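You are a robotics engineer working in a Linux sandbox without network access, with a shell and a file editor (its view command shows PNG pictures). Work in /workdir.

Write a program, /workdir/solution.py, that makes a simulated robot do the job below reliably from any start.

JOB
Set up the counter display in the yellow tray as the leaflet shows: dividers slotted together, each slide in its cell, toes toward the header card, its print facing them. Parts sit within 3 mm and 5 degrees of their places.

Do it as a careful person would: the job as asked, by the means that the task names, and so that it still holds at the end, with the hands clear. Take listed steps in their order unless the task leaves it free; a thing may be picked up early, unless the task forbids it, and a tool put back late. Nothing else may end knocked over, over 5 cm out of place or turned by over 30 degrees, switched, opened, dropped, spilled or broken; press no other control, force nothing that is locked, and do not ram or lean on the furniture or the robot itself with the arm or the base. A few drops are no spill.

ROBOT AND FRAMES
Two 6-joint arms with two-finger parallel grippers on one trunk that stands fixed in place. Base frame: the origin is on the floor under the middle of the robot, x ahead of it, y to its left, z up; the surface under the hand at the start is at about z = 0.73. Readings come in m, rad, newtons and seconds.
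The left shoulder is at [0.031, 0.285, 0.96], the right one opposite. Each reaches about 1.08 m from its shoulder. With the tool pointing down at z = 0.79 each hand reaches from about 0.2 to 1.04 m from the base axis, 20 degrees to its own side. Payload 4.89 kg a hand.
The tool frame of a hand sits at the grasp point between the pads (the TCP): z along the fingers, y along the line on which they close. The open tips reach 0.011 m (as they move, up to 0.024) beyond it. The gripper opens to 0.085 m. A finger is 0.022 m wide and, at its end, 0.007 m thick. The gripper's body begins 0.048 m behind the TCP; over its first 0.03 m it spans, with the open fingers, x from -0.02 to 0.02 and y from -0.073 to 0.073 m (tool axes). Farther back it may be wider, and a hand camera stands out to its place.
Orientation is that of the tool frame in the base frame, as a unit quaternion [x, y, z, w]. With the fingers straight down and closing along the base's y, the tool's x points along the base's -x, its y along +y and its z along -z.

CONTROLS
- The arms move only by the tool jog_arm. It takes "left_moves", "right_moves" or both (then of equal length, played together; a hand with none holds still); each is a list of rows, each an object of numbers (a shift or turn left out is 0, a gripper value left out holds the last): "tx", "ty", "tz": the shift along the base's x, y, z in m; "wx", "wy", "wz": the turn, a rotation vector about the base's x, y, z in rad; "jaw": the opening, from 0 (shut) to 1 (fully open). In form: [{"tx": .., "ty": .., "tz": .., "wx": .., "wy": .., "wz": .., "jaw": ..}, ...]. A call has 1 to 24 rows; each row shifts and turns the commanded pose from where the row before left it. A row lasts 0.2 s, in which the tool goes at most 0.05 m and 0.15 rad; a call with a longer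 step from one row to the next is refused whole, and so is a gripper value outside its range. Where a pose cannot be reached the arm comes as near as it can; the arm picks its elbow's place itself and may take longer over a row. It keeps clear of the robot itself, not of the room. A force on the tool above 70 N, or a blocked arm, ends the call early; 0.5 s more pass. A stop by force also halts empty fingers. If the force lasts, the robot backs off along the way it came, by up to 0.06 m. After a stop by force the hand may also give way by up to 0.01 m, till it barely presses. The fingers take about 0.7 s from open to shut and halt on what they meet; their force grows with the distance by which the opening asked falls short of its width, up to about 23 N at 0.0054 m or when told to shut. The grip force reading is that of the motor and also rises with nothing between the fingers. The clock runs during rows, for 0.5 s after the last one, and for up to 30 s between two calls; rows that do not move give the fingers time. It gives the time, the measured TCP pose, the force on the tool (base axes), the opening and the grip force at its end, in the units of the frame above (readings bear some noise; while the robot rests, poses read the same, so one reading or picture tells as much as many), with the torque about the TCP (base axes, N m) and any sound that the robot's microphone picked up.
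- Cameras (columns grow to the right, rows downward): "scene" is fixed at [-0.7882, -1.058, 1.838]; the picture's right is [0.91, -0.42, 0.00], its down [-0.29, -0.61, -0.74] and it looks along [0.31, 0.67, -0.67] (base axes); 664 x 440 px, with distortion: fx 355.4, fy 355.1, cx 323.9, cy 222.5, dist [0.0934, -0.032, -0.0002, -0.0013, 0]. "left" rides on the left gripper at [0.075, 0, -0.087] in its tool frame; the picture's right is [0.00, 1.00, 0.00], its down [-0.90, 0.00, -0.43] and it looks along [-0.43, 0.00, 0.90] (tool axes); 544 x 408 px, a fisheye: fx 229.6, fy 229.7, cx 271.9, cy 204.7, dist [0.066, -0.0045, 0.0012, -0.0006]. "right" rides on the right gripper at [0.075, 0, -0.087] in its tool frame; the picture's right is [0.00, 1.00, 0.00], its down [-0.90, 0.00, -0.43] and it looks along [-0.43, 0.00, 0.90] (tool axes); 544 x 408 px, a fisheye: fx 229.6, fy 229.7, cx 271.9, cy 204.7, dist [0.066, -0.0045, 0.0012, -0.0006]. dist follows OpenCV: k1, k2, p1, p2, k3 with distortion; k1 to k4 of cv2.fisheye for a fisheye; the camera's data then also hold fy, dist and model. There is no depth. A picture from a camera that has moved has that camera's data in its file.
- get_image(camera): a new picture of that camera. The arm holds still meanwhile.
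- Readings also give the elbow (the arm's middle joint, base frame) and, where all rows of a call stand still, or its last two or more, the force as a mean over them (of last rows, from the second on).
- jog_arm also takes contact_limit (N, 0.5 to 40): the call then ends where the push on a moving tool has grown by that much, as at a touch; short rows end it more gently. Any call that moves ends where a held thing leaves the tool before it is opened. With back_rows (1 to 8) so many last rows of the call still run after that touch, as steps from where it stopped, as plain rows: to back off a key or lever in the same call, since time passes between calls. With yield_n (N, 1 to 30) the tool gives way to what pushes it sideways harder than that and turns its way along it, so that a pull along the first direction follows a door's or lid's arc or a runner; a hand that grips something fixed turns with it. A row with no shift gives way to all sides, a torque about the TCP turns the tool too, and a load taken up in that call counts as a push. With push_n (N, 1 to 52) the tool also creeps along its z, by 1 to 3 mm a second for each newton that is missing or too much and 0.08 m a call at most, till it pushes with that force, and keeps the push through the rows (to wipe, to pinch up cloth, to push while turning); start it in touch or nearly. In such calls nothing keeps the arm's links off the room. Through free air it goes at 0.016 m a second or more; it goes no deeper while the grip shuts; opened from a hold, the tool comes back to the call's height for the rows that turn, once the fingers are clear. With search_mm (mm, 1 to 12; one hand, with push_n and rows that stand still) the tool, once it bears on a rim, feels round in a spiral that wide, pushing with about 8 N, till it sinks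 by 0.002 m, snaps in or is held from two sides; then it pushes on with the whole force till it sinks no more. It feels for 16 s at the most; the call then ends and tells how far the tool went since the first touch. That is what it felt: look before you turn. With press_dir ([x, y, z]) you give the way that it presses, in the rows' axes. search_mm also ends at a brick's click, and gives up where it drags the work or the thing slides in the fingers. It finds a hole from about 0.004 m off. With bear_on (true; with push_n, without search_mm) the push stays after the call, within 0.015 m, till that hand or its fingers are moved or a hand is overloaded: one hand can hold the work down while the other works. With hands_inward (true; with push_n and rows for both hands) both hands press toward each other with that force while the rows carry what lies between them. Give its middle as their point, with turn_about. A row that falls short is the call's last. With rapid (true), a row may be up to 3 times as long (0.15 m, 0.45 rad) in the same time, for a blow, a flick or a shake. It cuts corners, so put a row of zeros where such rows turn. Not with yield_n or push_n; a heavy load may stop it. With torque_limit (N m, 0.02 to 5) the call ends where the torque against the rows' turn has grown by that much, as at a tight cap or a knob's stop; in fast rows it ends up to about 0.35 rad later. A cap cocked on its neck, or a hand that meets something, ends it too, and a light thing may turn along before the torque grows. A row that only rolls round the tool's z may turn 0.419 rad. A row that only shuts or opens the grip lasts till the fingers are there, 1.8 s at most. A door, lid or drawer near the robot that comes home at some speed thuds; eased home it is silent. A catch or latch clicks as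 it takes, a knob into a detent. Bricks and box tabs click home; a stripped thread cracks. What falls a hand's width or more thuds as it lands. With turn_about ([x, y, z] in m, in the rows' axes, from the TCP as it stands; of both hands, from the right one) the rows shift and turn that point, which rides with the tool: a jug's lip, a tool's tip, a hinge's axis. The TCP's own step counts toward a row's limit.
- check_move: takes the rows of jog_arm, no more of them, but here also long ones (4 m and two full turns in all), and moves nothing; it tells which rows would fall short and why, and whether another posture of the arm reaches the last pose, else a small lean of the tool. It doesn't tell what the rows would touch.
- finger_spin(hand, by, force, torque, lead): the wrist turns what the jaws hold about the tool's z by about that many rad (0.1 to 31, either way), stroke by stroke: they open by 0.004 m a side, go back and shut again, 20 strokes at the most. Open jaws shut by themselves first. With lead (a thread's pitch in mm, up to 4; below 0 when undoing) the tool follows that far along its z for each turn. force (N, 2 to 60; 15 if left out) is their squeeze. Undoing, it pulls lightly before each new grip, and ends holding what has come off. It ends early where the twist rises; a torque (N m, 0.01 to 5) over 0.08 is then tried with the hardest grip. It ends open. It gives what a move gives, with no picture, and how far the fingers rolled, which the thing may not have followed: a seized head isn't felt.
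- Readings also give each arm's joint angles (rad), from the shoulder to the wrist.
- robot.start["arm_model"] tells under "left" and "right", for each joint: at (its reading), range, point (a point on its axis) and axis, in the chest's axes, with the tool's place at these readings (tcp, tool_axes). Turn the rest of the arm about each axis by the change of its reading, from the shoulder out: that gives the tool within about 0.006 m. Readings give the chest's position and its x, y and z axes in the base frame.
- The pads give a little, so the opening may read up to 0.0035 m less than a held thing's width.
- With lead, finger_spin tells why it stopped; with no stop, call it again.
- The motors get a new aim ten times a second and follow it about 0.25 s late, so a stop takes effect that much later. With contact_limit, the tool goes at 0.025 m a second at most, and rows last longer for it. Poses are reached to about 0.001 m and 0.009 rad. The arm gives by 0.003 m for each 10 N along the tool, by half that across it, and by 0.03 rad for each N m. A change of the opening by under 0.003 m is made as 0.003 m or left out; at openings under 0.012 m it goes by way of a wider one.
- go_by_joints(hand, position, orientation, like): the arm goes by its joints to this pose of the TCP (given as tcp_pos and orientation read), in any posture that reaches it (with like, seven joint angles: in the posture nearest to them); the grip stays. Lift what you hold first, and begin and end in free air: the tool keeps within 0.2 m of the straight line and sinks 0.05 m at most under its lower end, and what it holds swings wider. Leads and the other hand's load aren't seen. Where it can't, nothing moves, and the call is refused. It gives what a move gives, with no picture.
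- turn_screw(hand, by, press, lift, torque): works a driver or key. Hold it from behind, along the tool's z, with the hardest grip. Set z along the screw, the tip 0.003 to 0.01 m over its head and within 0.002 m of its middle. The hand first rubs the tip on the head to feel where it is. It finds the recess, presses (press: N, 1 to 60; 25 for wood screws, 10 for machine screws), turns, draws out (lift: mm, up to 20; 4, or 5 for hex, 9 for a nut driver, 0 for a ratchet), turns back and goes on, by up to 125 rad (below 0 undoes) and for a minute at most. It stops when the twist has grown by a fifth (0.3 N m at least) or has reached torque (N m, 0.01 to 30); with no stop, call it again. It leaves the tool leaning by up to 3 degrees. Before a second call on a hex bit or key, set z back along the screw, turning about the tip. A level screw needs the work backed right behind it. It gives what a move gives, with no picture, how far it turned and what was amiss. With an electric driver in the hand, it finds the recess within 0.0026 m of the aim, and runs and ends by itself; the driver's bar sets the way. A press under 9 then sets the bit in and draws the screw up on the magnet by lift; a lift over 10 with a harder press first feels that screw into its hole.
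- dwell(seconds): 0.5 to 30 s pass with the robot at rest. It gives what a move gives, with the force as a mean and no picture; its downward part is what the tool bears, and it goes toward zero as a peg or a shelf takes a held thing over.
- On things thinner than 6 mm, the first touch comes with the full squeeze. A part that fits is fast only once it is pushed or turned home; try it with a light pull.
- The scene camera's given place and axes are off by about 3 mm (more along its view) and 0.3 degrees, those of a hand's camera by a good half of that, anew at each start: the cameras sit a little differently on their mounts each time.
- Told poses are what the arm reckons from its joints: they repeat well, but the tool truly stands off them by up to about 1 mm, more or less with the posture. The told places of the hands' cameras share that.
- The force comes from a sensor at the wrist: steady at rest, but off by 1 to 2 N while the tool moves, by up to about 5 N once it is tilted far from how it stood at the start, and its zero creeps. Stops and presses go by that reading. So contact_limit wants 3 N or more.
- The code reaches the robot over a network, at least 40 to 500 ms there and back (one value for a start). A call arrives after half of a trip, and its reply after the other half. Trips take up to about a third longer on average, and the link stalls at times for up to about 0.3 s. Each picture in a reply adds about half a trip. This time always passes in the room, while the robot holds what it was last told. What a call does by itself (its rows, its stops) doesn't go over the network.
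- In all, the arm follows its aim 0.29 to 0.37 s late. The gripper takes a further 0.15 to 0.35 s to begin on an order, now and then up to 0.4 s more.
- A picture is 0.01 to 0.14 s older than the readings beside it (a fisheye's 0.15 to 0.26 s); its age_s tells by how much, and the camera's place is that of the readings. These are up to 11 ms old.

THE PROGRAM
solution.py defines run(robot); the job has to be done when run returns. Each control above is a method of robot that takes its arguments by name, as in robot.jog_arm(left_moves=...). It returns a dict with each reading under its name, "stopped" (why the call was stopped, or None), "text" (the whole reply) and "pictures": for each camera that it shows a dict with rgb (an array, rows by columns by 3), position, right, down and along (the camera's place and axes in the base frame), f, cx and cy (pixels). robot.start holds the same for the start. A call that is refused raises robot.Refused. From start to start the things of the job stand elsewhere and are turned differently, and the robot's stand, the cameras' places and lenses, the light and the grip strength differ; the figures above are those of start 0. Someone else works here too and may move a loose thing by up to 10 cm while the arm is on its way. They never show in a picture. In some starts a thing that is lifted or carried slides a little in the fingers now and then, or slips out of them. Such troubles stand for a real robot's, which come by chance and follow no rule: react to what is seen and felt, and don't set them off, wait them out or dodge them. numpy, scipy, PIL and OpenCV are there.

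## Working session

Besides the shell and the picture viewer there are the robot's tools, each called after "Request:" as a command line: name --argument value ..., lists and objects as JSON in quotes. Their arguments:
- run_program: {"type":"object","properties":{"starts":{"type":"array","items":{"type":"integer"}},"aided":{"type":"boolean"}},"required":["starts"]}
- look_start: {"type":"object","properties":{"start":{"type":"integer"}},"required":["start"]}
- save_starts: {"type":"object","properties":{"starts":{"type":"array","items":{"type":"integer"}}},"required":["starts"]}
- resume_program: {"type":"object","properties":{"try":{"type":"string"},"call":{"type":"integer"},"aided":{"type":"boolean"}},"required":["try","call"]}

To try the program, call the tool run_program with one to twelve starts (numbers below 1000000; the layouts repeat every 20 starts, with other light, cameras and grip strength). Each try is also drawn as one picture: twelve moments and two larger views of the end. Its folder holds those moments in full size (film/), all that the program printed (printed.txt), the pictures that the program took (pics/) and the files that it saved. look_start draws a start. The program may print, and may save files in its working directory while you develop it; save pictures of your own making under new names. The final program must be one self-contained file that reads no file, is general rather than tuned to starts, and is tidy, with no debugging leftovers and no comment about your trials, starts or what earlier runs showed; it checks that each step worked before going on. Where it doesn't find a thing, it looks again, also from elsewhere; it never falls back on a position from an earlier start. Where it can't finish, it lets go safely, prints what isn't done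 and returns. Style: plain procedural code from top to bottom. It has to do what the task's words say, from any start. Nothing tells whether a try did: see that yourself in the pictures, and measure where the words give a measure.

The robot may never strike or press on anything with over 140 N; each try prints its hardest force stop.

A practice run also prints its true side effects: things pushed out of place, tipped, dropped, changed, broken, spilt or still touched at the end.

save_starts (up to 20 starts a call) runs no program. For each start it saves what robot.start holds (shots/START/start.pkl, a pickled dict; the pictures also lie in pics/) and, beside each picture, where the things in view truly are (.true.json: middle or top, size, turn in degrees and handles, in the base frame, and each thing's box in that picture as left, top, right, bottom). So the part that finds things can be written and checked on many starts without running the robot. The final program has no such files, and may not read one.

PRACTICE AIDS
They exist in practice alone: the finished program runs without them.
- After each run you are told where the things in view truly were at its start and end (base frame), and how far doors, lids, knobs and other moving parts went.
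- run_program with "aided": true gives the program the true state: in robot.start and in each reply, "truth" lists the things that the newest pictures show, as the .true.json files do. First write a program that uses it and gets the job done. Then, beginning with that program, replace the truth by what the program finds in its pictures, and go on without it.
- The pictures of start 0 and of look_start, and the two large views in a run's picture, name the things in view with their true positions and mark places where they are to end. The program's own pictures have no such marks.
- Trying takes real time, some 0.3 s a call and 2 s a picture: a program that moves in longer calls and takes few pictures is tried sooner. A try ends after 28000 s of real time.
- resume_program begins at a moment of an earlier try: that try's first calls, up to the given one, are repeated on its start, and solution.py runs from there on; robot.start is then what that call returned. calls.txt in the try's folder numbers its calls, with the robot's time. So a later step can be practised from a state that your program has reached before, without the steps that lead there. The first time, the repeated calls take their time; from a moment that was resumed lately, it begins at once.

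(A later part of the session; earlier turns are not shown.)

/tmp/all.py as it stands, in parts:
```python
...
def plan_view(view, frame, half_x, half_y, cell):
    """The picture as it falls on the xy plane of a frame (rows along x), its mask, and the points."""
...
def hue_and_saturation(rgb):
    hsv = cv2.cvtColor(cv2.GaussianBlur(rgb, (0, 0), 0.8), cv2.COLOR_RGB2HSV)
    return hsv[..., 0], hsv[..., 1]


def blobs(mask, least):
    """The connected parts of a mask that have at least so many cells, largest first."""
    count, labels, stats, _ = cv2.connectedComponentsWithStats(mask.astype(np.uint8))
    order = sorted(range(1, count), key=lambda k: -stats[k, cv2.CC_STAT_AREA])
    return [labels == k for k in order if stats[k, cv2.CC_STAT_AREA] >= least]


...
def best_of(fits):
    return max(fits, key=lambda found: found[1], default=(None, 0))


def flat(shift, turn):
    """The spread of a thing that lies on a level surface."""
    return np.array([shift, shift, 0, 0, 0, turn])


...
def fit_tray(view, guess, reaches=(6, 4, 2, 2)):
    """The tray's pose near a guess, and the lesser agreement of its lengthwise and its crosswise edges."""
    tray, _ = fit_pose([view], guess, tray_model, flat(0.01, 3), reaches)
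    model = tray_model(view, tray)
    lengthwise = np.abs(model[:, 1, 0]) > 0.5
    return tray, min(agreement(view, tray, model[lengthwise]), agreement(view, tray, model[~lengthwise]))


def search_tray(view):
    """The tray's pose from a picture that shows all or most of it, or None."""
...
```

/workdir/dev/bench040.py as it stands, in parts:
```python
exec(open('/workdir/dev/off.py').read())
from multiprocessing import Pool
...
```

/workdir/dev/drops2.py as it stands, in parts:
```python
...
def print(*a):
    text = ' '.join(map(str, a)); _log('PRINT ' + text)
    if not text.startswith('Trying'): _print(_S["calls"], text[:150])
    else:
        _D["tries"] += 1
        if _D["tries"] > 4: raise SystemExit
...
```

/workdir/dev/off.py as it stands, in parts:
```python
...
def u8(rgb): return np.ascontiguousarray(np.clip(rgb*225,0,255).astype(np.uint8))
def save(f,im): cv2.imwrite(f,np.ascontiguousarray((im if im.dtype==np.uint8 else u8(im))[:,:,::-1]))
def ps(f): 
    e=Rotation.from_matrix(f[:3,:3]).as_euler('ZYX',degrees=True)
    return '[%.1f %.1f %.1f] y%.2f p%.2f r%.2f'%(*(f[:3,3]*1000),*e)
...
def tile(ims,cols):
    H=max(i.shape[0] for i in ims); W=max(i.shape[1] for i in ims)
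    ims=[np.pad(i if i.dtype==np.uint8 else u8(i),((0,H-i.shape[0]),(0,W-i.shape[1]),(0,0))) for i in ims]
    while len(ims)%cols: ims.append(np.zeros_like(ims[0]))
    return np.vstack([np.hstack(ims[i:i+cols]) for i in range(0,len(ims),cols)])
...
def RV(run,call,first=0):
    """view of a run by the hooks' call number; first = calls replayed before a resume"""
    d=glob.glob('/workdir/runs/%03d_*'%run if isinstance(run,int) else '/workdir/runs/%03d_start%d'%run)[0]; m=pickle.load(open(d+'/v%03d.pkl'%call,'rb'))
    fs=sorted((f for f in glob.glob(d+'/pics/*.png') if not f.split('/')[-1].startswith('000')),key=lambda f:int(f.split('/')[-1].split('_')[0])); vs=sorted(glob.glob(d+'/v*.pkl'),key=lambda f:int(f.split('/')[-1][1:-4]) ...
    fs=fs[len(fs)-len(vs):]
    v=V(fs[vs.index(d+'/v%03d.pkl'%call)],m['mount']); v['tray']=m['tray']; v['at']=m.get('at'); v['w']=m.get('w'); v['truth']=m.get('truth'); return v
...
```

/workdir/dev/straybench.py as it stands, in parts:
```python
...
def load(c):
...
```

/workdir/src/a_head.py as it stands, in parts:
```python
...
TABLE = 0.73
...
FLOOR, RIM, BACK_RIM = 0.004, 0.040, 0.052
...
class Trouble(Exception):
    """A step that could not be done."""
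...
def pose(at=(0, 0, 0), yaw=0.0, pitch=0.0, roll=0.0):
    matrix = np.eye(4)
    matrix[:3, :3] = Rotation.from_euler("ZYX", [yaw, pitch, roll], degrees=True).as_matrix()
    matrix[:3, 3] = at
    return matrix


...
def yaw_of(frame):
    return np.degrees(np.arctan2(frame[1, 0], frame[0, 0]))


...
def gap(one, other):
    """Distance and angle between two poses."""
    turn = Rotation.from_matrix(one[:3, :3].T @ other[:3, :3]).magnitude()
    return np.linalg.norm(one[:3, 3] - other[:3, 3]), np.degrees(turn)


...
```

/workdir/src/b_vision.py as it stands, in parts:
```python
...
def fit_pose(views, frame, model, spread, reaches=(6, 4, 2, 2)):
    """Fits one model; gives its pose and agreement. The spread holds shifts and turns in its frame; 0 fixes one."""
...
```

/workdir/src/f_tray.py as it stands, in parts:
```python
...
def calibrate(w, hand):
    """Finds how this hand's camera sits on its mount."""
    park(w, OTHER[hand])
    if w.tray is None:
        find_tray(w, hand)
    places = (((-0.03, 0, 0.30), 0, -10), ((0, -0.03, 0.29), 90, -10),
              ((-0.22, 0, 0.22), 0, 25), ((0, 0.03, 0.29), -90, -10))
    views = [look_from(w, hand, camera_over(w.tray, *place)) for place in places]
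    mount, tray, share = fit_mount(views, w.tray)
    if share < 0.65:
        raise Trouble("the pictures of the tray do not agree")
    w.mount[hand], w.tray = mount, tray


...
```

```bash
cd /workdir; cut -c1-170 runs/043_start630/log.txt | grep -v "LOOK\|park" | head -70
```

```text
  0    0 === 10 set_pair ('green',)
  1  786 travel<find_stray: r [613.7 54.8 907.5] h-100.3 F[-0.8, 1.3, -0.1] w85.3 g0.1 
  3  791 travel<find_stray: r [600.9 43.6 907.3] h-0.1 F[-0.3, 1.4, -0.5] w85.3 g0.0 
  5  796 travel<find_stray: r [613.9 32.8 907.5] h100.2 F[-0.2, 1.2, 0.6] w85.3 g0.1 
  6  796 find_stray<set_slide: STRAY [612.4 42.3 752.2] y20.6 p-3.8 r48.3
  7  803 travel<take_stray: r [633.6 18.1 818.9] h101.4 F[-0.4, 1.3, 0.3] w65.9 g0.0 
  8  804 take_slide<take_stray: r [633.5 18.5 810.8] h101.5 F[-0.6, 1.6, 0.0] w65.9 g0.0 
  9  807 feel<take_slide: r [633.7 19.2 778.5] h101.8 F[-0.8, 1.7, 0.2] w65.9 g0.1 
 10  810 grasp<take_slide: r [634.2 18.7 780.1] h101.8 F[-1.3, 0.4, 4.3] w33.6 g11.9 
 11  812 travel<carry_slide: r [624.4 31.0 834.0] h95.0 F[-1.4, 0.7, -0.7] w31.3 g0.0 STOP stopped in row 9 (right hand): the held thing left the tool; the commanded pose
 11  812 MOVE FAILED right [624.4 31.0 834.0] h95.0 wanted [621.3 33.8 835.3] h92.4 slack 0.071 time: 812.1 left_tcp_pos: [0.4504, 0.4499, 0.9997] left_orientation: [-0.0
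 11  812 PRINT Trying again: the right hand did not get to its place (stopped in row 9 (right hand): the held thing left the tool; the commanded pose is now the measured 
 13  821 travel<find_tray: l [674.8 50.5 1042.9] h0.1 F[-0.9, -0.2, 0.2] w84.8 g0.0 
 14  821 find_tray<start_afresh: tray [680.8 138.8 730.0] y2.7 p0.0 r0.0 sh1.00
 16  831 travel<find_stray: r [620.8 37.5 907.6] h-99.7 F[-1.0, 0.8, 0.0] w85.3 g0.0 
 18  837 travel<find_stray: r [608.0 28.1 907.2] h-0.0 F[-0.3, 1.1, 0.1] w85.3 g0.2 
 20  842 travel<find_stray: r [621.0 16.3 906.9] h99.8 F[-0.9, 1.2, 0.3] w85.3 g0.0 
 21  842 find_stray<set_slide: STRAY [611.9 37.6 733.4] y4.7 p1.9 r0.2
 23  852 travel<look_down_on: r [612.7 2.8 814.9] h-87.2 F[-0.5, 1.1, 0.9] w85.3 g0.1 
 24  852 see_tray<settle_slide: tray [679.8 138.5 730.0] y2.6 p0.0 r0.0 sh0.99
 24  852 settle_slide<set_slide: fit [611.5 37.5 734.0] y4.2 p0.0 r0.0 sh0.88 intray [-72.8 -97.8 4.0] y1.6 p0.0 r0.0
 24  852 read_foot<settle_slide: WORD L0.28 R0.65
 25  854 take_slide<settle_slide: r [624.6 44.4 807.0] h-86.0 F[-0.6, 0.2, 0.6] w65.9 g0.0 
 26  857 feel<take_slide: r [624.8 45.4 774.1] h-85.4 F[-0.3, 1.2, 0.8] w65.9 g0.1 
 27  859 grasp<take_slide: r [624.3 45.3 774.7] h-85.6 F[1.0, 1.7, 3.9] w34.9 g15.8 
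 28  861 feel<lay_slide: r [623.0 42.2 779.3] h-87.5 F[-0.5, 1.2, -0.2] w34.4 g16.0 
 29  862 feel<lay_slide: r [622.4 42.4 776.2] h-87.4 F[-0.3, 1.0, 0.1] w34.4 g15.5 
 30  864 set_jaws<let_go: r [622.4 42.4 776.2] h-87.4 F[-0.3, 0.8, 0.8] w61.5 g0.1 
 31  866 let_go<lay_slide: r [622.5 42.0 815.8] h-87.4 F[-0.8, 0.8, 0.2] w61.5 g0.0 
 32  868 travel<look_down_on: r [610.6 3.7 813.3] h-87.4 F[-0.5, 0.7, 0.2] w85.3 g0.0 
 33  868 see_tray<settle_slide: tray [679.8 138.6 730.0] y2.6 p0.0 r0.0 sh0.97
 33  868 settle_slide<set_slide: fit [608.8 35.6 734.0] y2.2 p0.0 r0.0 sh0.90 intray [-75.6 -99.6 4.0] y-0.4 p0.0 r0.0
 33  868 read_foot<settle_slide: WORD L0.33 R0.65
 34  874 travel<find_slide: r [777.1 -447.6 936.8] h-87.1 F[-0.6, 1.2, 0.3] w85.3 g0.1 
 35  874 find_slide<take_from_table: green [644.0 -190.3 730.0] y3.0 p0.0 r0.0
 36  877 travel<look_down_on: r [645.9 -221.2 809.8] h-87.2 F[-0.3, 1.0, 1.0] w85.3 g0.1 
 37  877 best_of<fit_either_way: fit [643.3 -189.8 730.0] y3.4 p0.0 r0.0 sh0.95 intray [-51.4 -326.4 0.0] y0.8 p0.0 r0.0
 37  877 best_of<fit_either_way: fit [643.8 -189.5 730.0] y-179.0 p0.0 r0.0 sh0.23 intray [-50.9 -326.1 0.0] y178.4 p0.0 r0.0
 37  877 read_foot<read_slide: WORD L0.80 R0.47
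 38  879 take_slide<take_from_table: r [656.5 -182.1 802.5] h-86.7 F[-0.4, 0.8, 0.8] w66.4 g0.1 
 39  882 feel<take_slide: r [656.7 -183.0 770.8] h-86.7 F[-0.9, 1.0, 1.2] w66.4 g0.0 
 40  885 grasp<take_slide: r [657.1 -183.0 771.6] h-86.2 F[0.2, 2.2, 4.0] w34.0 g14.9 
 41  889 travel<carry_slide: r [619.4 109.1 835.3] h-87.7 F[-0.6, 1.0, 0.4] w34.4 g15.2 
 42  889 see_tray<see_slide: tray [680.5 138.7 730.0] y2.8 p0.0 r0.0 sh0.98
 42  889 see_slide<carry_slide: fit [606.2 104.1 795.0] y1.8 p-0.3 r0.0 sh0.53 intray [-75.9 -30.9 65.0] y-1.0 p-0.3 r0.0
 43  890 carry_slide<set_slide: r [620.9 107.8 816.6] h-87.2 F[-0.3, 1.2, 0.0] w34.4 g15.1 
 44  894 feel<lay_slide: r [619.8 110.0 779.9] h-87.2 F[-0.3, 1.5, 0.7] w34.4 g14.8 
 45  896 feel<lay_slide: r [619.9 107.7 775.9] h-87.2 F[-0.5, 1.5, 0.3] w34.4 g14.9 
 46  897 set_jaws<let_go: r [619.9 107.6 775.9] h-87.1 F[-0.8, 1.1, 1.0] w62.4 g0.1 
 47  899 let_go<lay_slide: r [619.7 108.1 815.8] h-87.1 F[-0.1, 1.5, 0.0] w62.4 g0.1 
 48  901 travel<look_down_on: r [608.7 70.6 813.8] h-87.2 F[-0.3, 2.0, 0.9] w85.3 g0.1 
 49  901 see_tray<settle_slide: tray [681.2 138.7 730.0] y2.9 p0.0 r0.0 sh0.78
 49  901 settle_slide<set_slide: fit [605.9 101.2 734.0] y1.6 p0.0 r0.0 sh0.93 intray [-77.0 -33.7 4.0] y-1.3 p0.0 r0.0
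 49  901 read_foot<settle_slide: WORD L0.78 R0.47
 50  903 take_slide<settle_slide: r [619.5 107.6 806.7] h-88.2 F[-0.5, 1.1, 0.2] w66.4 g0.0 
 51  906 feel<take_slide: r [619.6 108.9 773.9] h-88.8 F[-0.3, 1.5, 0.8] w66.4 g0.0 
 52  908 grasp<take_slide: r [620.1 108.6 774.6] h-88.8 F[0.1, 1.6, 3.3] w34.9 g15.8 
 53  910 feel<lay_slide: r [620.8 108.6 778.5] h-86.8 F[-0.4, 1.6, 0.0] w34.9 g15.3 
 54  912 feel<lay_slide: r [620.8 108.5 776.4] h-87.3 F[-0.3, 1.2, 0.2] w34.9 g15.2 
 55  914 set_jaws<let_go: r [620.8 108.5 776.4] h-87.3 F[-0.4, 1.2, 0.5] w61.9 g0.1 
 56  915 let_go<lay_slide: r [620.7 108.5 816.7] h-87.3 F[-0.7, 1.4, 0.0] w61.9 g0.1 
 57  917 travel<look_down_on: r [609.6 71.2 813.1] h-86.9 F[-0.3, 1.5, 0.8] w84.8 g0.0 
 58  917 see_tray<settle_slide: tray [680.2 138.3 730.0] y2.7 p0.0 r0.0 sh0.99
 58  917 settle_slide<set_slide: fit [607.3 101.4 734.0] y2.6 p0.0 r0.0 sh0.96 intray [-74.6 -33.4 4.0] y-0.1 p0.0 r0.0
 58  917 read_foot<settle_slide: WORD L0.80 R0.52
 58  917 === 11 check_slides ()
 59  920 travel<check_slides: r [684.9 46.4 889.2] h-87.5 F[-0.8, 1.4, 0.6] w84.8 g0.1 
 60  920 see_tray<check_slides: tray [680.1 138.2 730.0] y2.7 p0.0 r0.0 sh0.97
 60  920 check_slides: fit [749.6 175.5 734.0] y0.9 p0.0 r0.0 sh0.85 intray [71.1 34.0 4.0] y-1.7 p0.0 r0.0
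 60  920 check_slides: fit [746.5 243.7 734.0] y-0.6 p0.0 r0.0 sh0.61 intray [71.2 102.3 4.0] y-3.3 p0.0 r0.0
```

Request:
resume_program --try "042_start630" --call 314

```text
start 630: the program ran to its end; ended at 835 s after 57 calls; force stops 0; side effects: none; picture: runs/044_start630/film.png
truly, at the start (base frame, m): display tray middle [0.727, 0.135, 0.756], turned -89.0 degrees; three-slot divider middle [0.729, 0.417, 0.755], turned -16.0 degrees; one-slot divider middle [0.739, 0.453, 0.755], turned -16.0 degrees; one-slot divider middle [0.718, 0.38, 0.755], turned -16.0 degrees; one-slot divider middle [0.708, 0.344, 0.755], turned -16.0 degrees; header card middle [0.749, 0.487, 0.805], turned -16.0 degrees; blue slide middle [0.832, -0.189, 0.752], turned -94.0 degrees; blue slide middle [0.659, -0.29, 0.752], turned -79.0 degrees; pink slide middle [0.842, -0.404, 0.752], turned 112.0 degrees; pink slide middle [0.649, -0.104, 0.752], turned -101.0 degrees; orange slide middle [0.626, -0.387, 0.752], turned 82.0 degrees; orange slide middle [0.816, -0.096, 0.752], turned -85.0 degrees; green slide middle [0.645, -0.19, 0.752], turned -86.0 degrees; green slide middle [0.839, -0.272, 0.752], turned -95.0 degrees; card stand middle [0.729, 0.417, 0.741], turned -106.0 degrees; yellow sole layer middle [0.655, 0.644, 0.745], turned -90.0 degrees
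truly, at the end (base frame, m): display tray middle [0.678, 0.137, 0.756], turned -88.0 degrees; three-slot divider middle [0.676, 0.137, 0.751], turned -88.0 degrees; one-slot divider middle [0.673, 0.203, 0.751], turned 2.0 degrees; one-slot divider middle [0.676, 0.136, 0.751], turned 2.0 degrees; one-slot divider middle [0.678, 0.07, 0.751], turned 2.0 degrees; header card middle [0.752, 0.495, 0.805], turned -16.0 degrees; blue slide middle [0.745, 0.24, 0.756], turned -88.0 degrees; blue slide middle [0.748, 0.173, 0.756], turned -89.0 degrees; pink slide middle [0.75, 0.105, 0.756], turned -87.0 degrees; pink slide middle [0.753, 0.04, 0.756], turned -89.0 degrees; orange slide middle [0.601, 0.234, 0.756], turned -88.0 degrees; orange slide middle [0.602, 0.168, 0.756], turned -88.0 degrees; green slide middle [0.606, 0.101, 0.756], turned -87.0 degrees; green slide middle [0.607, 0.034, 0.756], turned -88.0 degrees; card stand middle [0.73, 0.422, 0.741], turned -106.0 degrees; yellow sole layer middle [0.655, 0.644, 0.745], turned -90.0 degrees
57 END real 188 s, sim 835 s, calls 57, looks 12
```

```bash
cd /workdir; cut -c1-170 runs/044_start630/log.txt | grep -v "LOOK\|park" | head -22; echo; head -22 runs/042_start618/log.txt | cut -c1-170; sed -n '/^def search_tray/,/^def /p' src/*.py; sed -n '/^def fit_tray/,/^def /p' src/*.py
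```

```text
  1    0 see_tray<see_slide: tray [677.4 136.5 730.0] y2.3 p0.0 r0.0 sh1.00
  1    0 see_slide: fit [608.2 34.0 795.1] y2.7 p-0.3 r-0.2 sh0.00 intray [-73.1 -99.7 65.1] y0.4 p-0.3 r-0.2
  1    0 best_of<see_slide: fit [607.8 44.2 788.2] y2.4 p-1.2 r-3.0 sh0.05 intray [-73.2 -89.5 58.2] y0.2 p-1.2 r-3.0
  1    0 best_of<see_slide: fit [608.9 17.0 808.4] y2.9 p-0.3 r-41.8 sh0.08 intray [-73.1 -116.7 78.4] y0.6 p-0.3 r-41.8
  1    0 best_of<see_slide: fit [608.5 26.1 800.3] y3.0 p-0.6 r-22.5 sh0.07 intray [-73.1 -107.6 70.3] y0.8 p-0.6 r-22.5
  1    0 best_of<see_slide: fit [607.5 49.7 788.2] y-0.7 p1.1 r13.0 sh0.54 intray [-73.2 -84.0 58.2] y-3.0 p1.1 r13.0
  1    0 best_of<see_slide: fit [607.3 54.0 788.2] y0.4 p0.8 r37.6 sh0.65 intray [-73.3 -79.7 58.2] y-1.9 p0.8 r37.6
  1    0 GRIP [13.1 18.9 45.7] y92.6 p12.8 r-179.4
  2  732 : r [618.3 52.4 822.0] h-85.6 F[-0.2, 0.8, -0.8] w34.0 g12.1 
  3  735 feel<lay_slide: r [618.9 52.4 784.9] h-85.1 F[-0.6, 0.9, -0.2] w34.0 g12.5 
  4  736 feel<lay_slide: r [618.7 53.6 784.7] h-85.0 F[-2.7, 1.8, 2.8] w31.3 g3.6 STOP stopped in row 4 (right hand): the force on the tool changed by as much as was aske
  5  739 set_jaws<let_go: r [618.7 54.0 785.9] h-85.1 F[-1.2, 1.3, 0.0] w61.9 g0.1 
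  6  740 let_go<lay_slide: r [618.9 52.9 823.8] h-85.1 F[-0.9, 1.3, -0.8] w61.9 g0.1 
  7  744 travel<look_down_on: r [607.6 1.8 813.3] h-87.7 F[-0.4, 1.4, 1.2] w84.8 g0.1 
  8  744 see_tray<settle_slide: tray [677.1 136.6 730.0] y2.2 p0.0 r0.0 sh0.97
  8  744 settle_slide: fit [610.5 33.6 734.0] y-4.5 p0.0 r0.0 sh0.90 intray [-70.6 -100.4 4.0] y-6.8 p0.0 r0.0
  8  744 read_foot<settle_slide: WORD L0.30 R0.67
  9  746 take_slide<settle_slide: r [625.0 39.2 807.1] h-94.2 F[-0.4, 0.8, 0.5] w65.9 g0.0 
 10  748 feel<take_slide: r [623.9 38.9 774.1] h-94.8 F[-0.6, 1.3, 0.9] w65.9 g0.1 
 11  751 grasp<take_slide: r [624.2 38.8 775.6] h-94.8 F[-0.5, 1.6, 3.3] w34.9 g14.4 
 12  754 feel<lay_slide: r [618.5 40.6 778.7] h-88.0 F[-0.5, 1.1, 0.3] w34.9 g14.2 
 13  755 feel<lay_slide: r [619.7 40.2 775.6] h-87.5 F[-0.3, 1.0, 0.5] w34.9 g14.7 

  0    0 === 0 calibrate ('right',)
  1    3 travel<park: l [450.3 449.6 999.8] h-0.0 F[0.4, -0.4, 0.2] w85.3 g0.1 
  2    7 travel<find_tray: r [675.2 51.0 1043.7] h0.2 F[-0.9, -0.2, -0.3] w85.3 g0.1 
  3    7 find_tray<calibrate: LOOK right 
  3    7 find_tray<calibrate: found None
  4   10 travel<find_tray: r [734.9 88.8 1042.9] h-0.3 F[-0.5, 0.3, -0.3] w85.3 g0.0 
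  5   10 find_tray<calibrate: LOOK right 
  5   10 find_tray<calibrate: found None
  6   13 travel<find_tray: r [625.3 -50.0 1042.7] h0.2 F[-0.2, 0.2, 0.0] w85.3 g0.0 
  7   13 find_tray<calibrate: LOOK right 
  7   13 find_tray<calibrate: found None
  7   13 PRINT Trying again: the tray was not found.
  8   17 travel<park: r [450.0 -450.0 999.7] h0.2 F[-0.2, 0.1, -0.3] w85.3 g0.0 
  9   21 travel<find_tray: l [674.6 50.4 1042.6] h-0.0 F[-0.2, 0.1, 0.2] w85.3 g0.1 
 10   21 find_tray<start_afresh: LOOK left 
 10   21 find_tray<start_afresh: found [691.0 41.1 730.0] y4.1 p0.0 r0.0
 11   25 travel<park: l [450.3 449.6 1000.8] h-0.0 F[0.4, -0.5, 0.2] w85.3 g0.0 
 12   30 travel<calibrate: r [720.0 42.9 931.0] h3.9 F[-0.5, -0.1, -0.5] w85.3 g0.0 
 13   30 calibrate: LOOK right 
 14   35 travel<calibrate: r [689.7 69.9 921.4] h94.1 F[-0.5, -0.1, -1.0] w85.3 g0.1 
 15   35 calibrate: LOOK right 
 16   40 travel<calibrate: r [576.1 33.8 902.5] h3.9 F[-0.7, -0.5, 0.0] w85.3 g0.0 
def search_tray(view):
    """The tray's pose from a picture that shows all or most of it, or None."""
    cell = 0.003
    rgb, clear, points = plan_view(view, pose((0.7, 0.0, TABLE + RIM)), 0.45, 0.6, cell)
    hue, saturation = hue_and_saturation(rgb)
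    yellow = ((hue > 39) & (hue < 68) & (saturation > 0.3) & clear).astype(np.uint8)
    yellow = cv2.morphologyEx(yellow, cv2.MORPH_CLOSE, np.ones((7, 7), np.uint8))
    for blob in blobs(yellow, 0.02 / cell ** 2)[:1]:
        middle, _, angle = cv2.minAreaRect(points[blob][:, :2].astype(np.float32))
        fits = [fit_tray(view, pose((*middle, TABLE), angle + turn), (14, 8, 4, 2)) for turn in (0, 90, 180, 270)]
        tray, share = best_of(fits)
        if share > 0.55:
            return tray
    return None


def fit_mount(views, tray):
def fit_tray(view, guess, reaches=(6, 4, 2, 2)):
    """The tray's pose near a guess, and the lesser agreement of its lengthwise and its crosswise edges."""
    tray, _ = fit_pose([view], guess, tray_model, flat(0.01, 3), reaches)
    model = tray_model(view, tray)
    lengthwise = np.abs(model[:, 1, 0]) > 0.5
    return tray, min(agreement(view, tray, model[lengthwise]), agreement(view, tray, model[~lengthwise]))


def search_tray(view):
```

```bash
cd /workdir; cat > /tmp/t2.py <<'EOF'
exec(open('/workdir/dev/off.py').read())
ims=[]
for c in (3,5,7,10):
    view=RV((42,618),c)
    cell = 0.003
    rgb, clear, points = plan_view(view, pose((0.7, 0.0, TABLE + RIM)), 0.45, 0.6, cell)
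    hue, saturation = hue_and_saturation(rgb)
    yellow = ((hue > 39) & (hue < 68) & (saturation > 0.3) & clear).astype(np.uint8)
    yellow = cv2.morphologyEx(yellow, cv2.MORPH_CLOSE, np.ones((7, 7), np.uint8))
    for blob in blobs(yellow, 0.02 / cell ** 2)[:1]:
        middle, sz, angle = cv2.minAreaRect(points[blob][:, :2].astype(np.float32))
        fits = [fit_tray(view, pose((*middle, TABLE), angle + turn), (14, 8, 4, 2)) for turn in (0, 90, 180, 270)]
        print(c,middle,sz,angle,[(ps(f)[:28],round(s,2)) for f,s in fits])
    ims+= [u8(view['rgb']), np.repeat(yellow[...,None]*255,3,2)]
save('/tmp/a.png',tile(ims,4))
EOF
python3 /tmp/t2.py; sed -n 22,30p runs/042_start618/log.txt | cut -c1-170
```

```text
3 (0.6945661902427673, 0.03816371411085129) (0.31517282128334045, 0.27701395750045776) 3.7722830772399902 [('[693.0 35.4 730.0] y3.81 p0.', np.float64(0.41)), ('[680.3 16.4 730.0] y93.82 p0', np.float64(0.29)), ('[698.7 35.8 730.0] y-176.25 ', np.float64(0.51)), ('[677.5 57.9 730.0] y-86.17 p', np.float64(0.23))]
5 (0.6937106251716614, 0.038550764322280884) (0.30928340554237366, 0.2795734107494354) 4.085625648498535 [('[693.7 36.4 730.0] y3.75 p0.', np.float64(0.39)), ('[681.0 18.7 730.0] y93.79 p0', np.float64(0.3)), ('[697.8 36.7 730.0] y-176.28 ', np.float64(0.51)), ('[678.2 60.1 730.0] y-86.18 p', np.float64(0.33))]
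7 (0.7159513831138611, 0.037754908204078674) (0.3567422330379486, 0.2749445140361786) 3.6913833618164062 [('[692.5 37.6 730.0] y3.70 p0.', np.float64(0.47)), ('[715.4 13.8 730.0] y93.50 p0', np.float64(0.34)), ('[692.7 37.6 730.0] y-176.28 ', np.float64(0.26)), ('[713.1 54.9 730.0] y-86.31 p', np.float64(0.24))]
10 (0.6964074373245239, 0.04199351370334625) (0.31896886229515076, 0.27999377250671387) 3.990915298461914 [('[691.0 41.1 730.0] y4.08 p0.', np.float64(1.0)), ('[717.2 24.5 730.0] y94.07 p0', np.float64(0.35)), ('[697.3 41.5 730.0] y-175.91 ', np.float64(0.46)), ('[714.5 62.3 730.0] y-85.91 p', np.float64(0.34))]
 16   40 travel<calibrate: r [576.1 33.8 902.5] h3.9 F[-0.7, -0.5, 0.0] w85.3 g0.0 
 17   40 calibrate: LOOK right 
 18   44 travel<calibrate: r [693.2 13.1 921.3] h-85.4 F[-0.5, 0.8, 0.1] w85.3 g0.1 
 19   44 calibrate: LOOK right 
 19   44 calibrate: mount [ 3.447   0.4056 -5.6157 -2.8225 -0.2775 -3.031 ] tray [690.9 40.5 730.0] y3.9 p0.0 r0.0 sh0.88
 19   44 === 1 calibrate ('left',)
 20   50 travel<park: r [450.4 -450.5 999.6] h-0.3 F[-0.6, 0.6, 0.1] w85.3 g0.0 
 21   54 travel<calibrate: l [718.9 43.1 931.6] h3.8 F[0.3, 0.3, 0.4] w85.3 g0.0 
 22   54 calibrate: LOOK left 
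```

View /tmp/a.png

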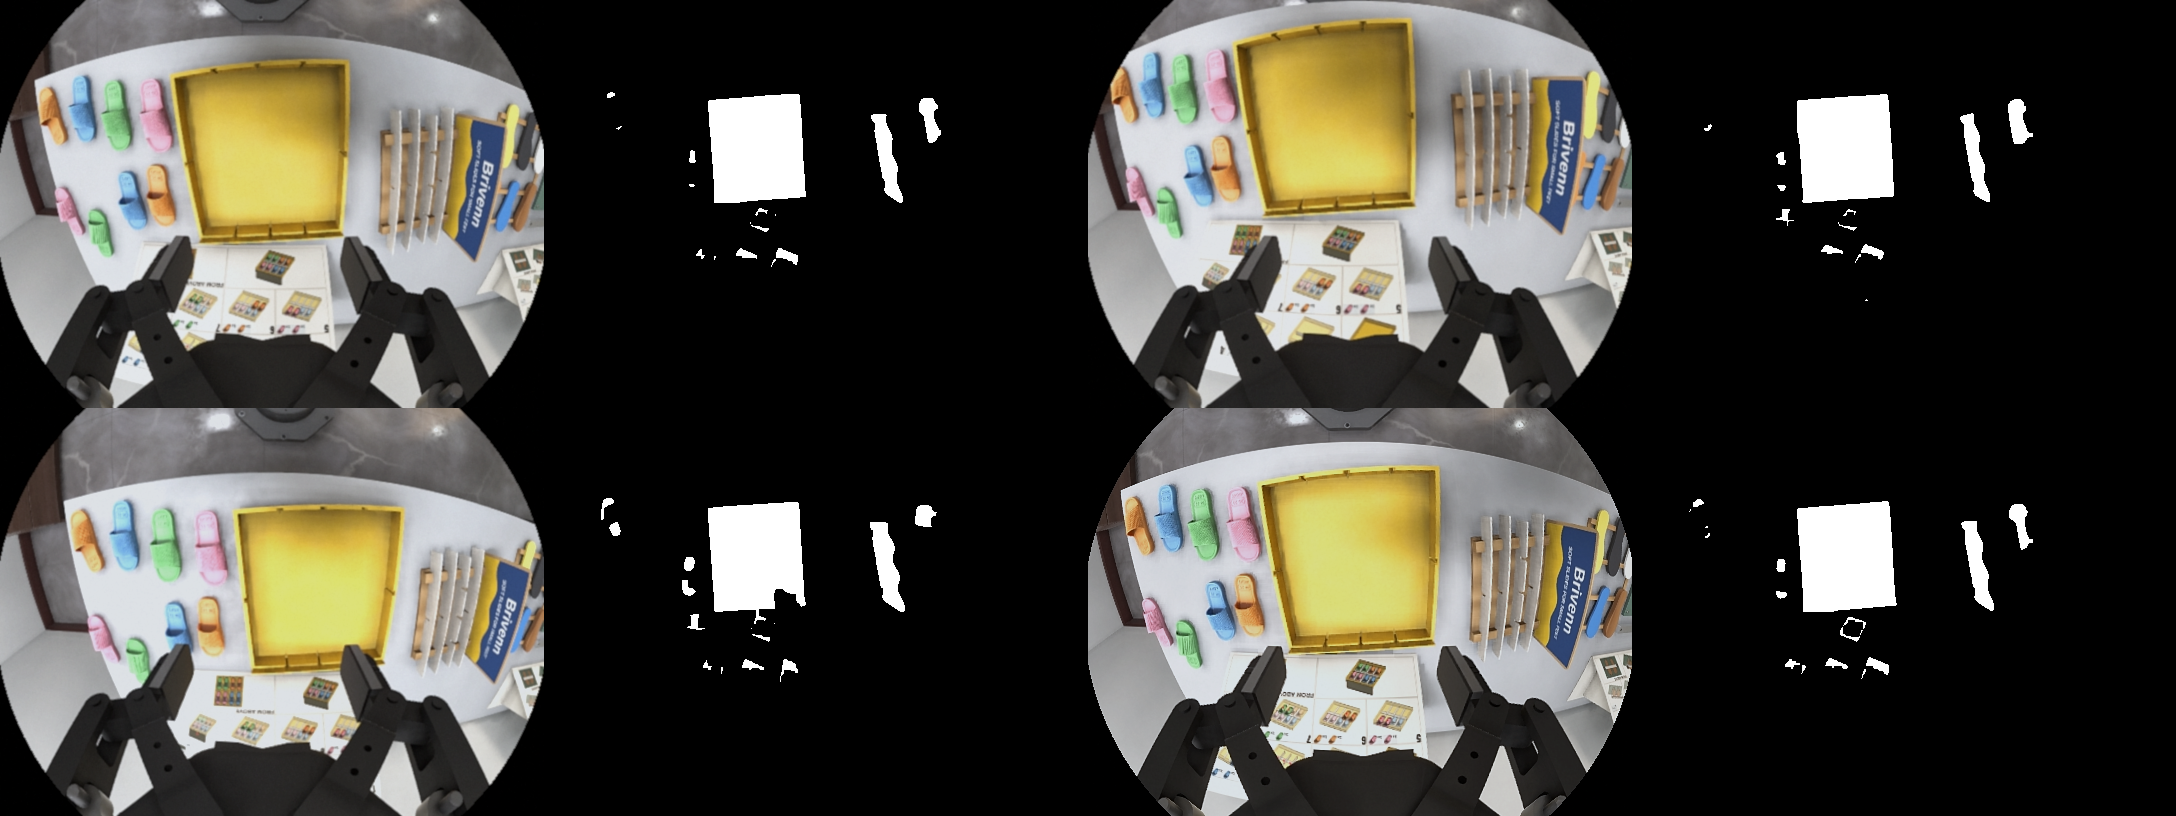

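```bash
cd /workdir; sed -n '/^def flat/,/^def search_tray/p' src/*.py | head -150; sed -n '/^def fit_mount/,/^def /p' src/*.py
```

```text
def flat(shift, turn):
    """The spread of a thing that lies on a level surface."""
    return np.array([shift, shift, 0, 0, 0, turn])


# ---------------------------------------------------------------- the tray

def tray_model(view, frame):
    """The tray's outline as a camera sees it, and the inner edges of its rim."""
    x, y, _ = placed(inverse(frame), view["pose"][:3, 3])
    inner_y, inner_front, inner_back = TRAY_Y - WALL - LINER, WALL + LINER - TRAY_X, TRAY_X - WALL - 2 * LINER
    edges = [edge((TRAY_X - WALL, -0.134, BACK_RIM), (TRAY_X - WALL, 0.134, BACK_RIM), X, LIGHT)]
    for side in (1, -1):
        z = 0.0007 if side * y > TRAY_Y else RIM
        edges.append(edge((-0.148, side * TRAY_Y, z), (0.135, side * TRAY_Y, z), -side * Y, YELLOW))
        z = 0.0007 if side * x > TRAY_X else BACK_RIM if side > 0 else RIM
        edges.append(edge((side * TRAY_X, -0.134, z), (side * TRAY_X, 0.134, z), -side * X, YELLOW))
        for a, b in ((-0.142, -0.012), (0.008, 0.138)):
            edges.append(edge((a, side * inner_y, RIM), (b, side * inner_y, RIM), side * Y, LIGHT))
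        for a, b in ((0.01 * side, 0.058 * side), (0.076 * side, 0.128 * side)):
            edges.append(edge((inner_front, a, RIM), (inner_front, b, RIM), -X, LIGHT))
            edges.append(edge((inner_back, a, RIM), (inner_back, b, RIM), X, LIGHT))
    return np.concatenate(edges)


def fit_tray(view, guess, reaches=(6, 4, 2, 2)):
    """The tray's pose near a guess, and the lesser agreement of its lengthwise and its crosswise edges."""
    tray, _ = fit_pose([view], guess, tray_model, flat(0.01, 3), reaches)
    model = tray_model(view, tray)
    lengthwise = np.abs(model[:, 1, 0]) > 0.5
    return tray, min(agreement(view, tray, model[lengthwise]), agreement(view, tray, model[~lengthwise]))


def search_tray(view):
def fit_mount(views, tray):
    """How a camera really sits on its hand, from pictures of the tray taken with the hand turned about."""
    def arrange(values):
        frame = tray @ pose((values[0], values[1], 0), values[2])
        return [(dict(view, pose=view["told"] @ step_pose(values[3:])), frame, tray_model) for view in views]

    values = fit(arrange, [0.01, 0.01, 3] + [0.002] * 3 + [0.003] * 3, (12, 8, 4, 2, 2))
    return values[3:], arrange(values)[0][1], min(agreement(*part) for part in arrange(values))


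# ---------------------------------------------------------------- the cards and their stand

def top_model(half, y=0.0, z=DIVIDER_HIGH):
```

```bash
cd /workdir; sed -n '/^def fit(/,/^def flat/p' src/b_vision.py; cat > /tmp/t3.py <<'EOF'
exec(open('/workdir/dev/off.py').read())
import sys
rows=[]
for d in sorted(glob.glob('/workdir/runs/04[02]_start*')+glob.glob('/workdir/runs/03[0-9]_start[45]*'))[int(sys.argv[1])::2]:
    r,s=int(d.split('/')[-1][:3]),int(d.split('start')[1])
    if not os.path.exists(d+'/v003.pkl'): continue
    try: view=RV((r,s),3)
    except Exception: continue
    if np.abs(pickle.load(open(d+'/v003.pkl','rb'))['mount']).max()>0: continue
    cell = 0.003
    rgb, clear, points = plan_view(view, pose((0.7, 0.0, TABLE + RIM)), 0.45, 0.6, cell)
    hue, saturation = hue_and_saturation(rgb)
    yellow = ((hue > 39) & (hue < 68) & (saturation > 0.3) & clear).astype(np.uint8)
    yellow = cv2.morphologyEx(yellow, cv2.MORPH_CLOSE, np.ones((7, 7), np.uint8))
    for blob in blobs(yellow, 0.02 / cell ** 2)[:1]:
        middle, sz, angle = cv2.minAreaRect(points[blob][:, :2].astype(np.float32))
        G=[pose((*middle, TABLE), angle + turn) for turn in (0, 90, 180, 270)]
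        a=[fit_tray(view, g, (14, 8, 4, 2))[1] for g in G]
        b=[];zs=[]
        for g in G:
            t,_=fit_pose([view],g,tray_model,[0.01,0.01,0.005,0,0,3],(14,8,4,2))
            b.append(fit_tray(view,t,(2,))[1]); zs.append(t[2,3]-TABLE)
        print(r,s,np.round(a,2),np.round(b,2),'%.1f'%(1000*zs[np.argmax(b)]),'' if np.argmax(a)==np.argmax(b) else 'DIFF',flush=True)
EOF
(python3 /tmp/t3.py 0 > /tmp/o0 & python3 /tmp/t3.py 1 > /tmp/o1; wait); sort /tmp/o0 /tmp/o1
```

```text
def fit(arrange, spread, reaches):
    """Finds the parameters (zero at first, with this spread) for which the models lie on the pictures' edges.
    arrange(parameters) lists (view, frame, model); a model may be a function of view and frame."""
    spread = np.asarray(spread, float)
    scaled = np.zeros(len(spread))
    for reach in reaches:
        scene = arrange(scaled * spread)
        models = [model(view, frame) if callable(model) else model for view, frame, model in scene]
        finds = [find_edges(view, frame, model, reach) for (view, frame, _), model in zip(scene, models)]
        weight = np.clip((np.concatenate([found[2] for found in finds]) - 0.015) / 0.06, 0, 1)

        def cost(values):
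            miss = np.concatenate([np.sum((project(view, placed(frame, model[:, 0])) - found[0]) * found[1], axis=1)
                                   for (view, frame, _), model, found in zip(arrange(values * spread), models, finds)])
            return np.r_[weight * np.sign(miss) * np.sqrt(np.log1p((miss / max(0.4, reach / 5)) ** 2)), values]

        scaled = least_squares(cost, scaled, max_nfev=25, xtol=1e-5, ftol=1e-5).x
    return scaled * spread


def fit_pose(views, frame, model, spread, reaches=(6, 4, 2, 2)):
    """Fits one model; gives its pose and agreement. The spread holds shifts and turns in its frame; 0 fixes one."""
    spread = np.r_[spread[:3], np.radians(spread[3:])]
    free = np.eye(6)[spread > 0]
    values = fit(lambda v: [(view, frame @ step_pose(v @ free), model) for view in views], spread[spread > 0], reaches)
    frame = frame @ step_pose(values @ free)
    return frame, np.mean([agreement(view, frame, model) for view in views])


def best_of(fits):
    return max(fits, key=lambda found: found[1], default=(None, 0))


def flat(shift, turn):
32 400 [0.77 0.33 0.68 0.34] [0.77 0.5  0.67 0.5 ] 0.8 
32 401 [0.47 0.56 0.36 0.52] [0.48 0.44 0.33 1.  ] -3.5 DIFF
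32 402 [0.29 0.28 0.47 0.99] [0.31 0.28 0.52 0.99] -1.2 
32 403 [1.   0.31 0.42 0.49] [1.   0.51 0.45 0.51] -0.0 
32 404 [0.35 0.79 0.28 1.  ] [0.5  0.65 0.49 1.  ] -0.7 
32 406 [0.72 0.29 0.2  0.58] [1.   0.27 0.2  0.58] -3.5 
32 407 [1.   0.3  0.2  0.47] [1.   0.49 0.2  0.5 ] -0.0 
32 412 [0.48 0.21 0.26 1.  ] [0.53 0.21 0.34 1.  ] -1.6 
32 413 [0.59 0.9  0.37 0.59] [0.72 0.9  0.42 0.59] -2.6 
32 414 [1.   0.48 0.43 0.26] [1.   0.53 0.44 0.3 ] -1.7 
32 415 [0.96 0.26 0.5  0.49] [0.99 0.31 0.44 0.51] -1.6 
32 419 [0.47 0.36 0.3  0.7 ] [0.52 0.37 0.31 1.  ] -3.8 
37 500 [1.   0.4  0.58 0.38] [1.   0.49 0.63 0.49] -2.3 
37 501 [0.47 0.44 0.29 1.  ] [0.48 0.45 0.48 1.  ] -0.2 
37 502 [0.32 0.38 0.47 1.  ] [0.52 0.39 0.54 1.  ] 0.2 
37 503 [0.99 0.31 0.24 0.49] [1.   0.52 0.44 0.55] 2.1 
37 505 [0.29 0.41 0.98 0.24] [0.27 0.4  0.98 0.49] -2.9 
37 506 [0.59 0.3  0.2  0.57] [0.96 0.29 0.26 0.53] -3.9 
37 508 [0.32 0.26 0.42 0.79] [0.36 0.24 0.43 1.  ] -3.3 
37 509 [0.34 0.13 0.38 0.19] [0.32 0.13 0.37 0.19] -3.3 
37 511 [1.   0.36 0.52 0.41] [1.   0.29 0.6  0.41] -1.3 
37 514 [1.   0.45 0.24 0.23] [1.   0.46 0.41 0.46] 0.2 
37 516 [0.49 0.2  0.29 1.  ] [0.5 0.2 0.5 1. ] -0.3 
37 517 [1.   0.29 0.32 0.49] [1.   0.49 0.34 0.5 ] -0.2 
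38 500 [1.   0.36 0.57 0.38] [1.   0.49 0.65 0.49] -2.2 
38 501 [0.47 0.44 0.29 1.  ] [0.48 0.45 0.48 1.  ] -0.2 
38 503 [0.99 0.31 0.24 0.49] [1.   0.52 0.44 0.55] 2.1 
38 506 [0.57 0.3  0.2  0.55] [0.97 0.28 0.27 0.51] -4.0 
38 508 [0.33 0.29 0.43 0.79] [0.34 0.28 0.43 1.  ] -3.4 
38 509 [0.31 0.14 0.5  0.14] [0.34 0.12 0.48 0.15] 28.5 
38 511 [1.   0.35 0.51 0.41] [1.   0.32 0.6  0.41] -1.3 
38 514 [1.   0.33 0.21 0.23] [1.   0.46 0.4  0.46] 0.5 
38 516 [0.49 0.2  0.29 1.  ] [0.5 0.2 0.5 1. ] -0.3 
38 517 [1.   0.31 0.34 0.49] [1.   0.5  0.58 0.5 ] -0.3 
39 501 [0.47 0.44 0.3  1.  ] [0.48 0.38 0.48 1.  ] -0.1 
39 503 [1.   0.3  0.23 0.51] [1.   0.51 0.43 0.54] 2.1 
39 508 [0.32 0.26 0.42 0.81] [0.34 0.23 0.43 1.  ] -3.1 
39 509 [0.34 0.16 0.51 0.19] [0.33 0.13 0.44 0.18] 21.5 
39 511 [1.   0.35 0.51 0.17] [1.   0.5  0.6  0.37] -1.3 
39 514 [1.   0.45 0.24 0.23] [1.   0.46 0.41 0.46] 0.1 
39 516 [0.49 0.2  0.29 1.  ] [0.5 0.2 0.5 1. ] -0.3 
39 517 [1.   0.3  0.32 0.49] [1.   0.5  0.32 0.5 ] -0.3 
42 612 [0.47 0.27 0.29 1.  ] [0.56 0.22 0.58 1.  ] -0.1 
42 613 [0.59 0.62 0.91 0.33] [0.51 0.66 0.91 0.39] -2.5 
42 614 [0.65 0.48 0.46 0.24] [1.   0.48 0.41 0.48] -3.4 
42 615 [0.6  0.28 0.31 0.21] [1.   0.48 0.44 0.48] -3.2 
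42 616 [0.5  0.25 0.29 1.  ] [0.5 0.2 0.5 1. ] -0.4 
42 617 [1.   0.3  0.3  0.48] [1.   0.5  0.3  0.49] -1.0 
42 618 [0.41 0.29 0.51 0.23] [1.   0.28 0.4  0.28] -6.0 DIFF
42 619 [0.99 0.47 0.26 0.28] [0.99 0.48 0.27 0.31] -0.6 
42 622 [0.31 0.39 0.51 1.  ] [0.34 0.39 0.54 1.  ] -0.4 
42 627 [1.   0.29 0.21 0.36] [1.   0.49 0.21 0.5 ] 0.9 
42 628 [0.34 0.28 0.45 0.96] [0.45 0.25 0.46 1.  ] -0.9 
42 630 [0.81 0.46 0.27 0.27] [0.96 0.48 0.27 0.48] -2.8 
```

```bash
cd /workdir; python3 - <<'EOF'
import glob
p=[f for f in glob.glob('src/*.py') if 'def fit_tray' in open(f).read()][0]; s=open(p).read()
s=s.replace('''def fit_tray(view, guess, reaches=(6, 4, 2, 2)):
    """The tray's pose near a guess, and the lesser agreement of its lengthwise and its crosswise edges."""
    tray, _ = fit_pose([view], guess, tray_model, flat(0.01, 3), reaches)''','''def fit_tray(view, guess, reaches=(6, 4, 2, 2), lift=0.0):
    """The tray's pose near a guess, and the lesser agreement of its lengthwise and its crosswise edges."""
    tray, _ = fit_pose([view], guess, tray_model, [0.01, 0.01, lift, 0, 0, 3], reaches)''')
s=s.replace('''    """The tray's pose from a picture that shows all or most of it, or None."""''','''    """The tray's pose from a picture that shows all or most of it, or None.
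    Its height is left free in the fit, since the camera may not be calibrated yet."""''')
s=s.replace('''        fits = [fit_tray(view, pose((*middle, TABLE), angle + turn), (14, 8, 4, 2)) for turn in (0, 90, 180, 270)]
        tray, share = best_of(fits)
        if share > 0.55:
            return tray
''','''        tray, share = best_of(fit_tray(view, pose((*middle, TABLE), angle + turn), (14, 8, 4, 2, 2), 0.005)
                              for turn in (0, 90, 180, 270))
        if share > 0.6:
            return pose((*tray[:2, 3], TABLE), yaw_of(tray))
''')
open(p,'w').write(s)
p='src/f_tray.py'; s=open(p).read()
s=s.replace('''    if share < 0.65:
        raise Trouble("the pictures of the tray do not agree")''','''    if share < 0.65:
        w.tray = None
        raise Trouble("the pictures of the tray do not agree")''')
open(p,'w').write(s)
EOF
cat > /tmp/t4.py <<'EOF'
exec(open('/workdir/dev/off.py').read())
import sys,re
# every find_tray look in the recent runs: does the search agree with the pose used afterwards?
jobs=[]
for d in sorted(glob.glob('/workdir/runs/04[012]_start*')+glob.glob('/workdir/runs/03[79]_start5*')):
    if not os.path.exists(d+'/log.txt'): continue
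    r,s=int(d.split('/')[-1][:3]),int(d.split('start')[1])
    cs=[int(l.split()[0]) for l in open(d+'/log.txt') if 'find_tray<' in l and 'LOOK' in l]
    jobs+=[(r,s,c) for c in cs[:4]]
for r,s,c in jobs[int(sys.argv[1])::2]:
    try: v=RV((r,s),c)
    except Exception as e: continue
    t=search_tray(v)
    d='/workdir/runs/%03d_start%d'%(r,s); later=[f for f in sorted(glob.glob(d+'/v*.pkl')) if int(f[-7:-4])>c+4]
    ref=pickle.load(open(later[0],'rb'))['tray'] if later else None
    print(r,s,c,'None' if t is None else '-' if ref is None else '%.1f %.1f'%(gap(t,ref)[0]*1000,gap(t,ref)[1]),flush=True)
EOF
(python3 /tmp/t4.py 0 > /tmp/o0 & python3 /tmp/t4.py 1 > /tmp/o1; wait); sort /tmp/o0 /tmp/o1 | tr '\n' ';'
```

```text
37 500 153 0.2 0.0;37 500 3 0.8 0.0;37 500 36 0.1 0.0;37 500 86 0.2 0.0;37 501 150 0.0 0.0;37 501 3 0.0 0.0;37 501 36 0.0 0.0;37 501 85 0.0 0.0;37 502 114 0.0 0.0;37 502 182 0.0 0.0;37 502 3 0.1 0.0;37 502 45 0.0 0.0;37 503 130 0.0 0.0;37 503 3 0.1 0.0;37 503 36 0.0 0.0;37 503 82 0.1 0.0;37 505 184 0.1 0.0;37 505 3 0.4 0.1;37 505 45 0.2 0.0;37 505 93 0.2 0.0;37 506 107 0.0 0.0;37 506 3 1.1 0.0;37 506 30 88.9 0.1;37 506 57 0.0 0.0;37 508 107 0.0 0.0;37 508 197 0.0 0.0;37 508 3 0.4 0.1;37 508 36 0.0 0.0;37 509 3 None;37 509 40 0.0 0.0;37 509 5 None;37 509 7 0.0 0.0;37 511 104 0.3 0.0;37 511 168 0.3 0.0;37 511 3 0.3 0.0;37 511 36 0.3 0.0;37 514 123 0.0 0.0;37 514 144 0.0 0.0;37 514 3 0.0 0.0;37 514 36 0.0 0.0;37 516 134 0.0 0.0;37 516 201 0.0 0.0;37 516 3 0.0 0.0;37 516 45 0.0 0.0;37 517 136 0.0 0.0;37 517 3 0.1 0.0;37 517 30 0.0 0.0;37 517 46 0.0 0.0;39 501 121 1.1 0.0;39 501 3 0.0 0.0;39 501 36 0.0 0.0;39 501 82 0.0 0.0;39 503 156 0.0 0.0;39 503 3 0.1 0.0;39 503 36 0.1 0.0;39 503 87 0.1 0.0;39 508 104 0.0 0.0;39 508 172 5.5 0.2;39 508 3 0.4 0.1;39 508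 36 0.0 0.0;39 509 3 None;39 509 40 0.0 0.0;39 509 5 None;39 509 7 0.1 0.0;39 511 151 0.1 0.0;39 511 3 0.3 0.0;39 511 36 0.1 0.0;39 511 82 0.2 0.0;39 514 123 0.1 0.0;39 514 213 0.1 0.0;39 514 3 0.0 0.0;39 514 36 0.1 0.0;39 516 3 0.0 0.0;39 516 45 0.1 0.0;39 516 65 0.7 0.0;39 516 96 0.0 0.0;39 517 111 0.2 0.0;39 517 178 0.1 0.0;39 517 3 0.1 0.0;39 517 45 0.1 0.0;41 602 208 0.0 0.0;41 602 3 0.4 0.0;41 602 47 0.0 0.0;41 602 84 0.1 0.0;41 605 112 0.1 0.0;41 605 3 0.1 0.0;41 605 47 0.0 0.0;41 605 81 0.1 0.0;41 608 3 0.2 0.1;41 608 339 48.1 0.0;41 608 38 0.0 0.0;41 608 75 0.0 0.0;42 612 3 0.0 0.0;42 613 151 0.1 0.0;42 613 3 1.0 0.0;42 613 342 0.2 0.0;42 614 150 0.0 0.0;42 614 3 0.5 0.0;42 615 3 1.7 0.0;42 616 241 0.0 0.0;42 616 3 0.0 0.0;42 616 43 0.0 0.0;42 617 3 0.4 0.1;42 618 10 0.0 0.0;42 618 3 -;42 618 5 -;42 618 7 4.4 0.4;42 619 188 0.1 0.0;42 619 3 0.2 0.0;42 622 3 0.2 0.0;42 627 3 0.1 0.0;42 628 210 0.1 0.0;42 628 3 0.1 0.0;42 628 314 0.0 0.0;42 628 354 0.2 0.0;42 630 228 0.1 0.0;42 630 298 0.0 0.0;42 630 3 0.2 0.1;42 630 320 0.0 0.0;
```

```bash
cd /workdir; cat > /tmp/t2.py <<'EOF'
exec(open('/workdir/dev/off.py').read())
ims=[]
for c in (3,5,7):
    view=RV((39,509),c)
    cell = 0.003
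    rgb, clear, points = plan_view(view, pose((0.7, 0.0, TABLE + RIM)), 0.45, 0.6, cell)
    hue, saturation = hue_and_saturation(rgb)
    yellow = ((hue > 39) & (hue < 68) & (saturation > 0.3) & clear).astype(np.uint8)
    yellow = cv2.morphologyEx(yellow, cv2.MORPH_CLOSE, np.ones((7, 7), np.uint8))
    for blob in blobs(yellow, 0.02 / cell ** 2)[:1]:
        print(cv2.minAreaRect(points[blob][:, :2].astype(np.float32)))
    ims+= [u8(view['rgb']), np.repeat(yellow[...,None]*255,3,2)]
save('/tmp/a.png',tile(ims,2))
EOF
python3 /tmp/t2.py
```

```text
((0.7038272023200989, -0.04044654965400696), (0.3500763773918152, 0.32117486000061035), 86.85504150390625)
((0.7030260562896729, -0.04001492261886597), (0.35097411274909973, 0.3189937472343445), 86.90594482421875)
((0.7271360158920288, -0.006006196141242981), (0.2803468704223633, 0.3639878034591675), 87.39744567871094)
```

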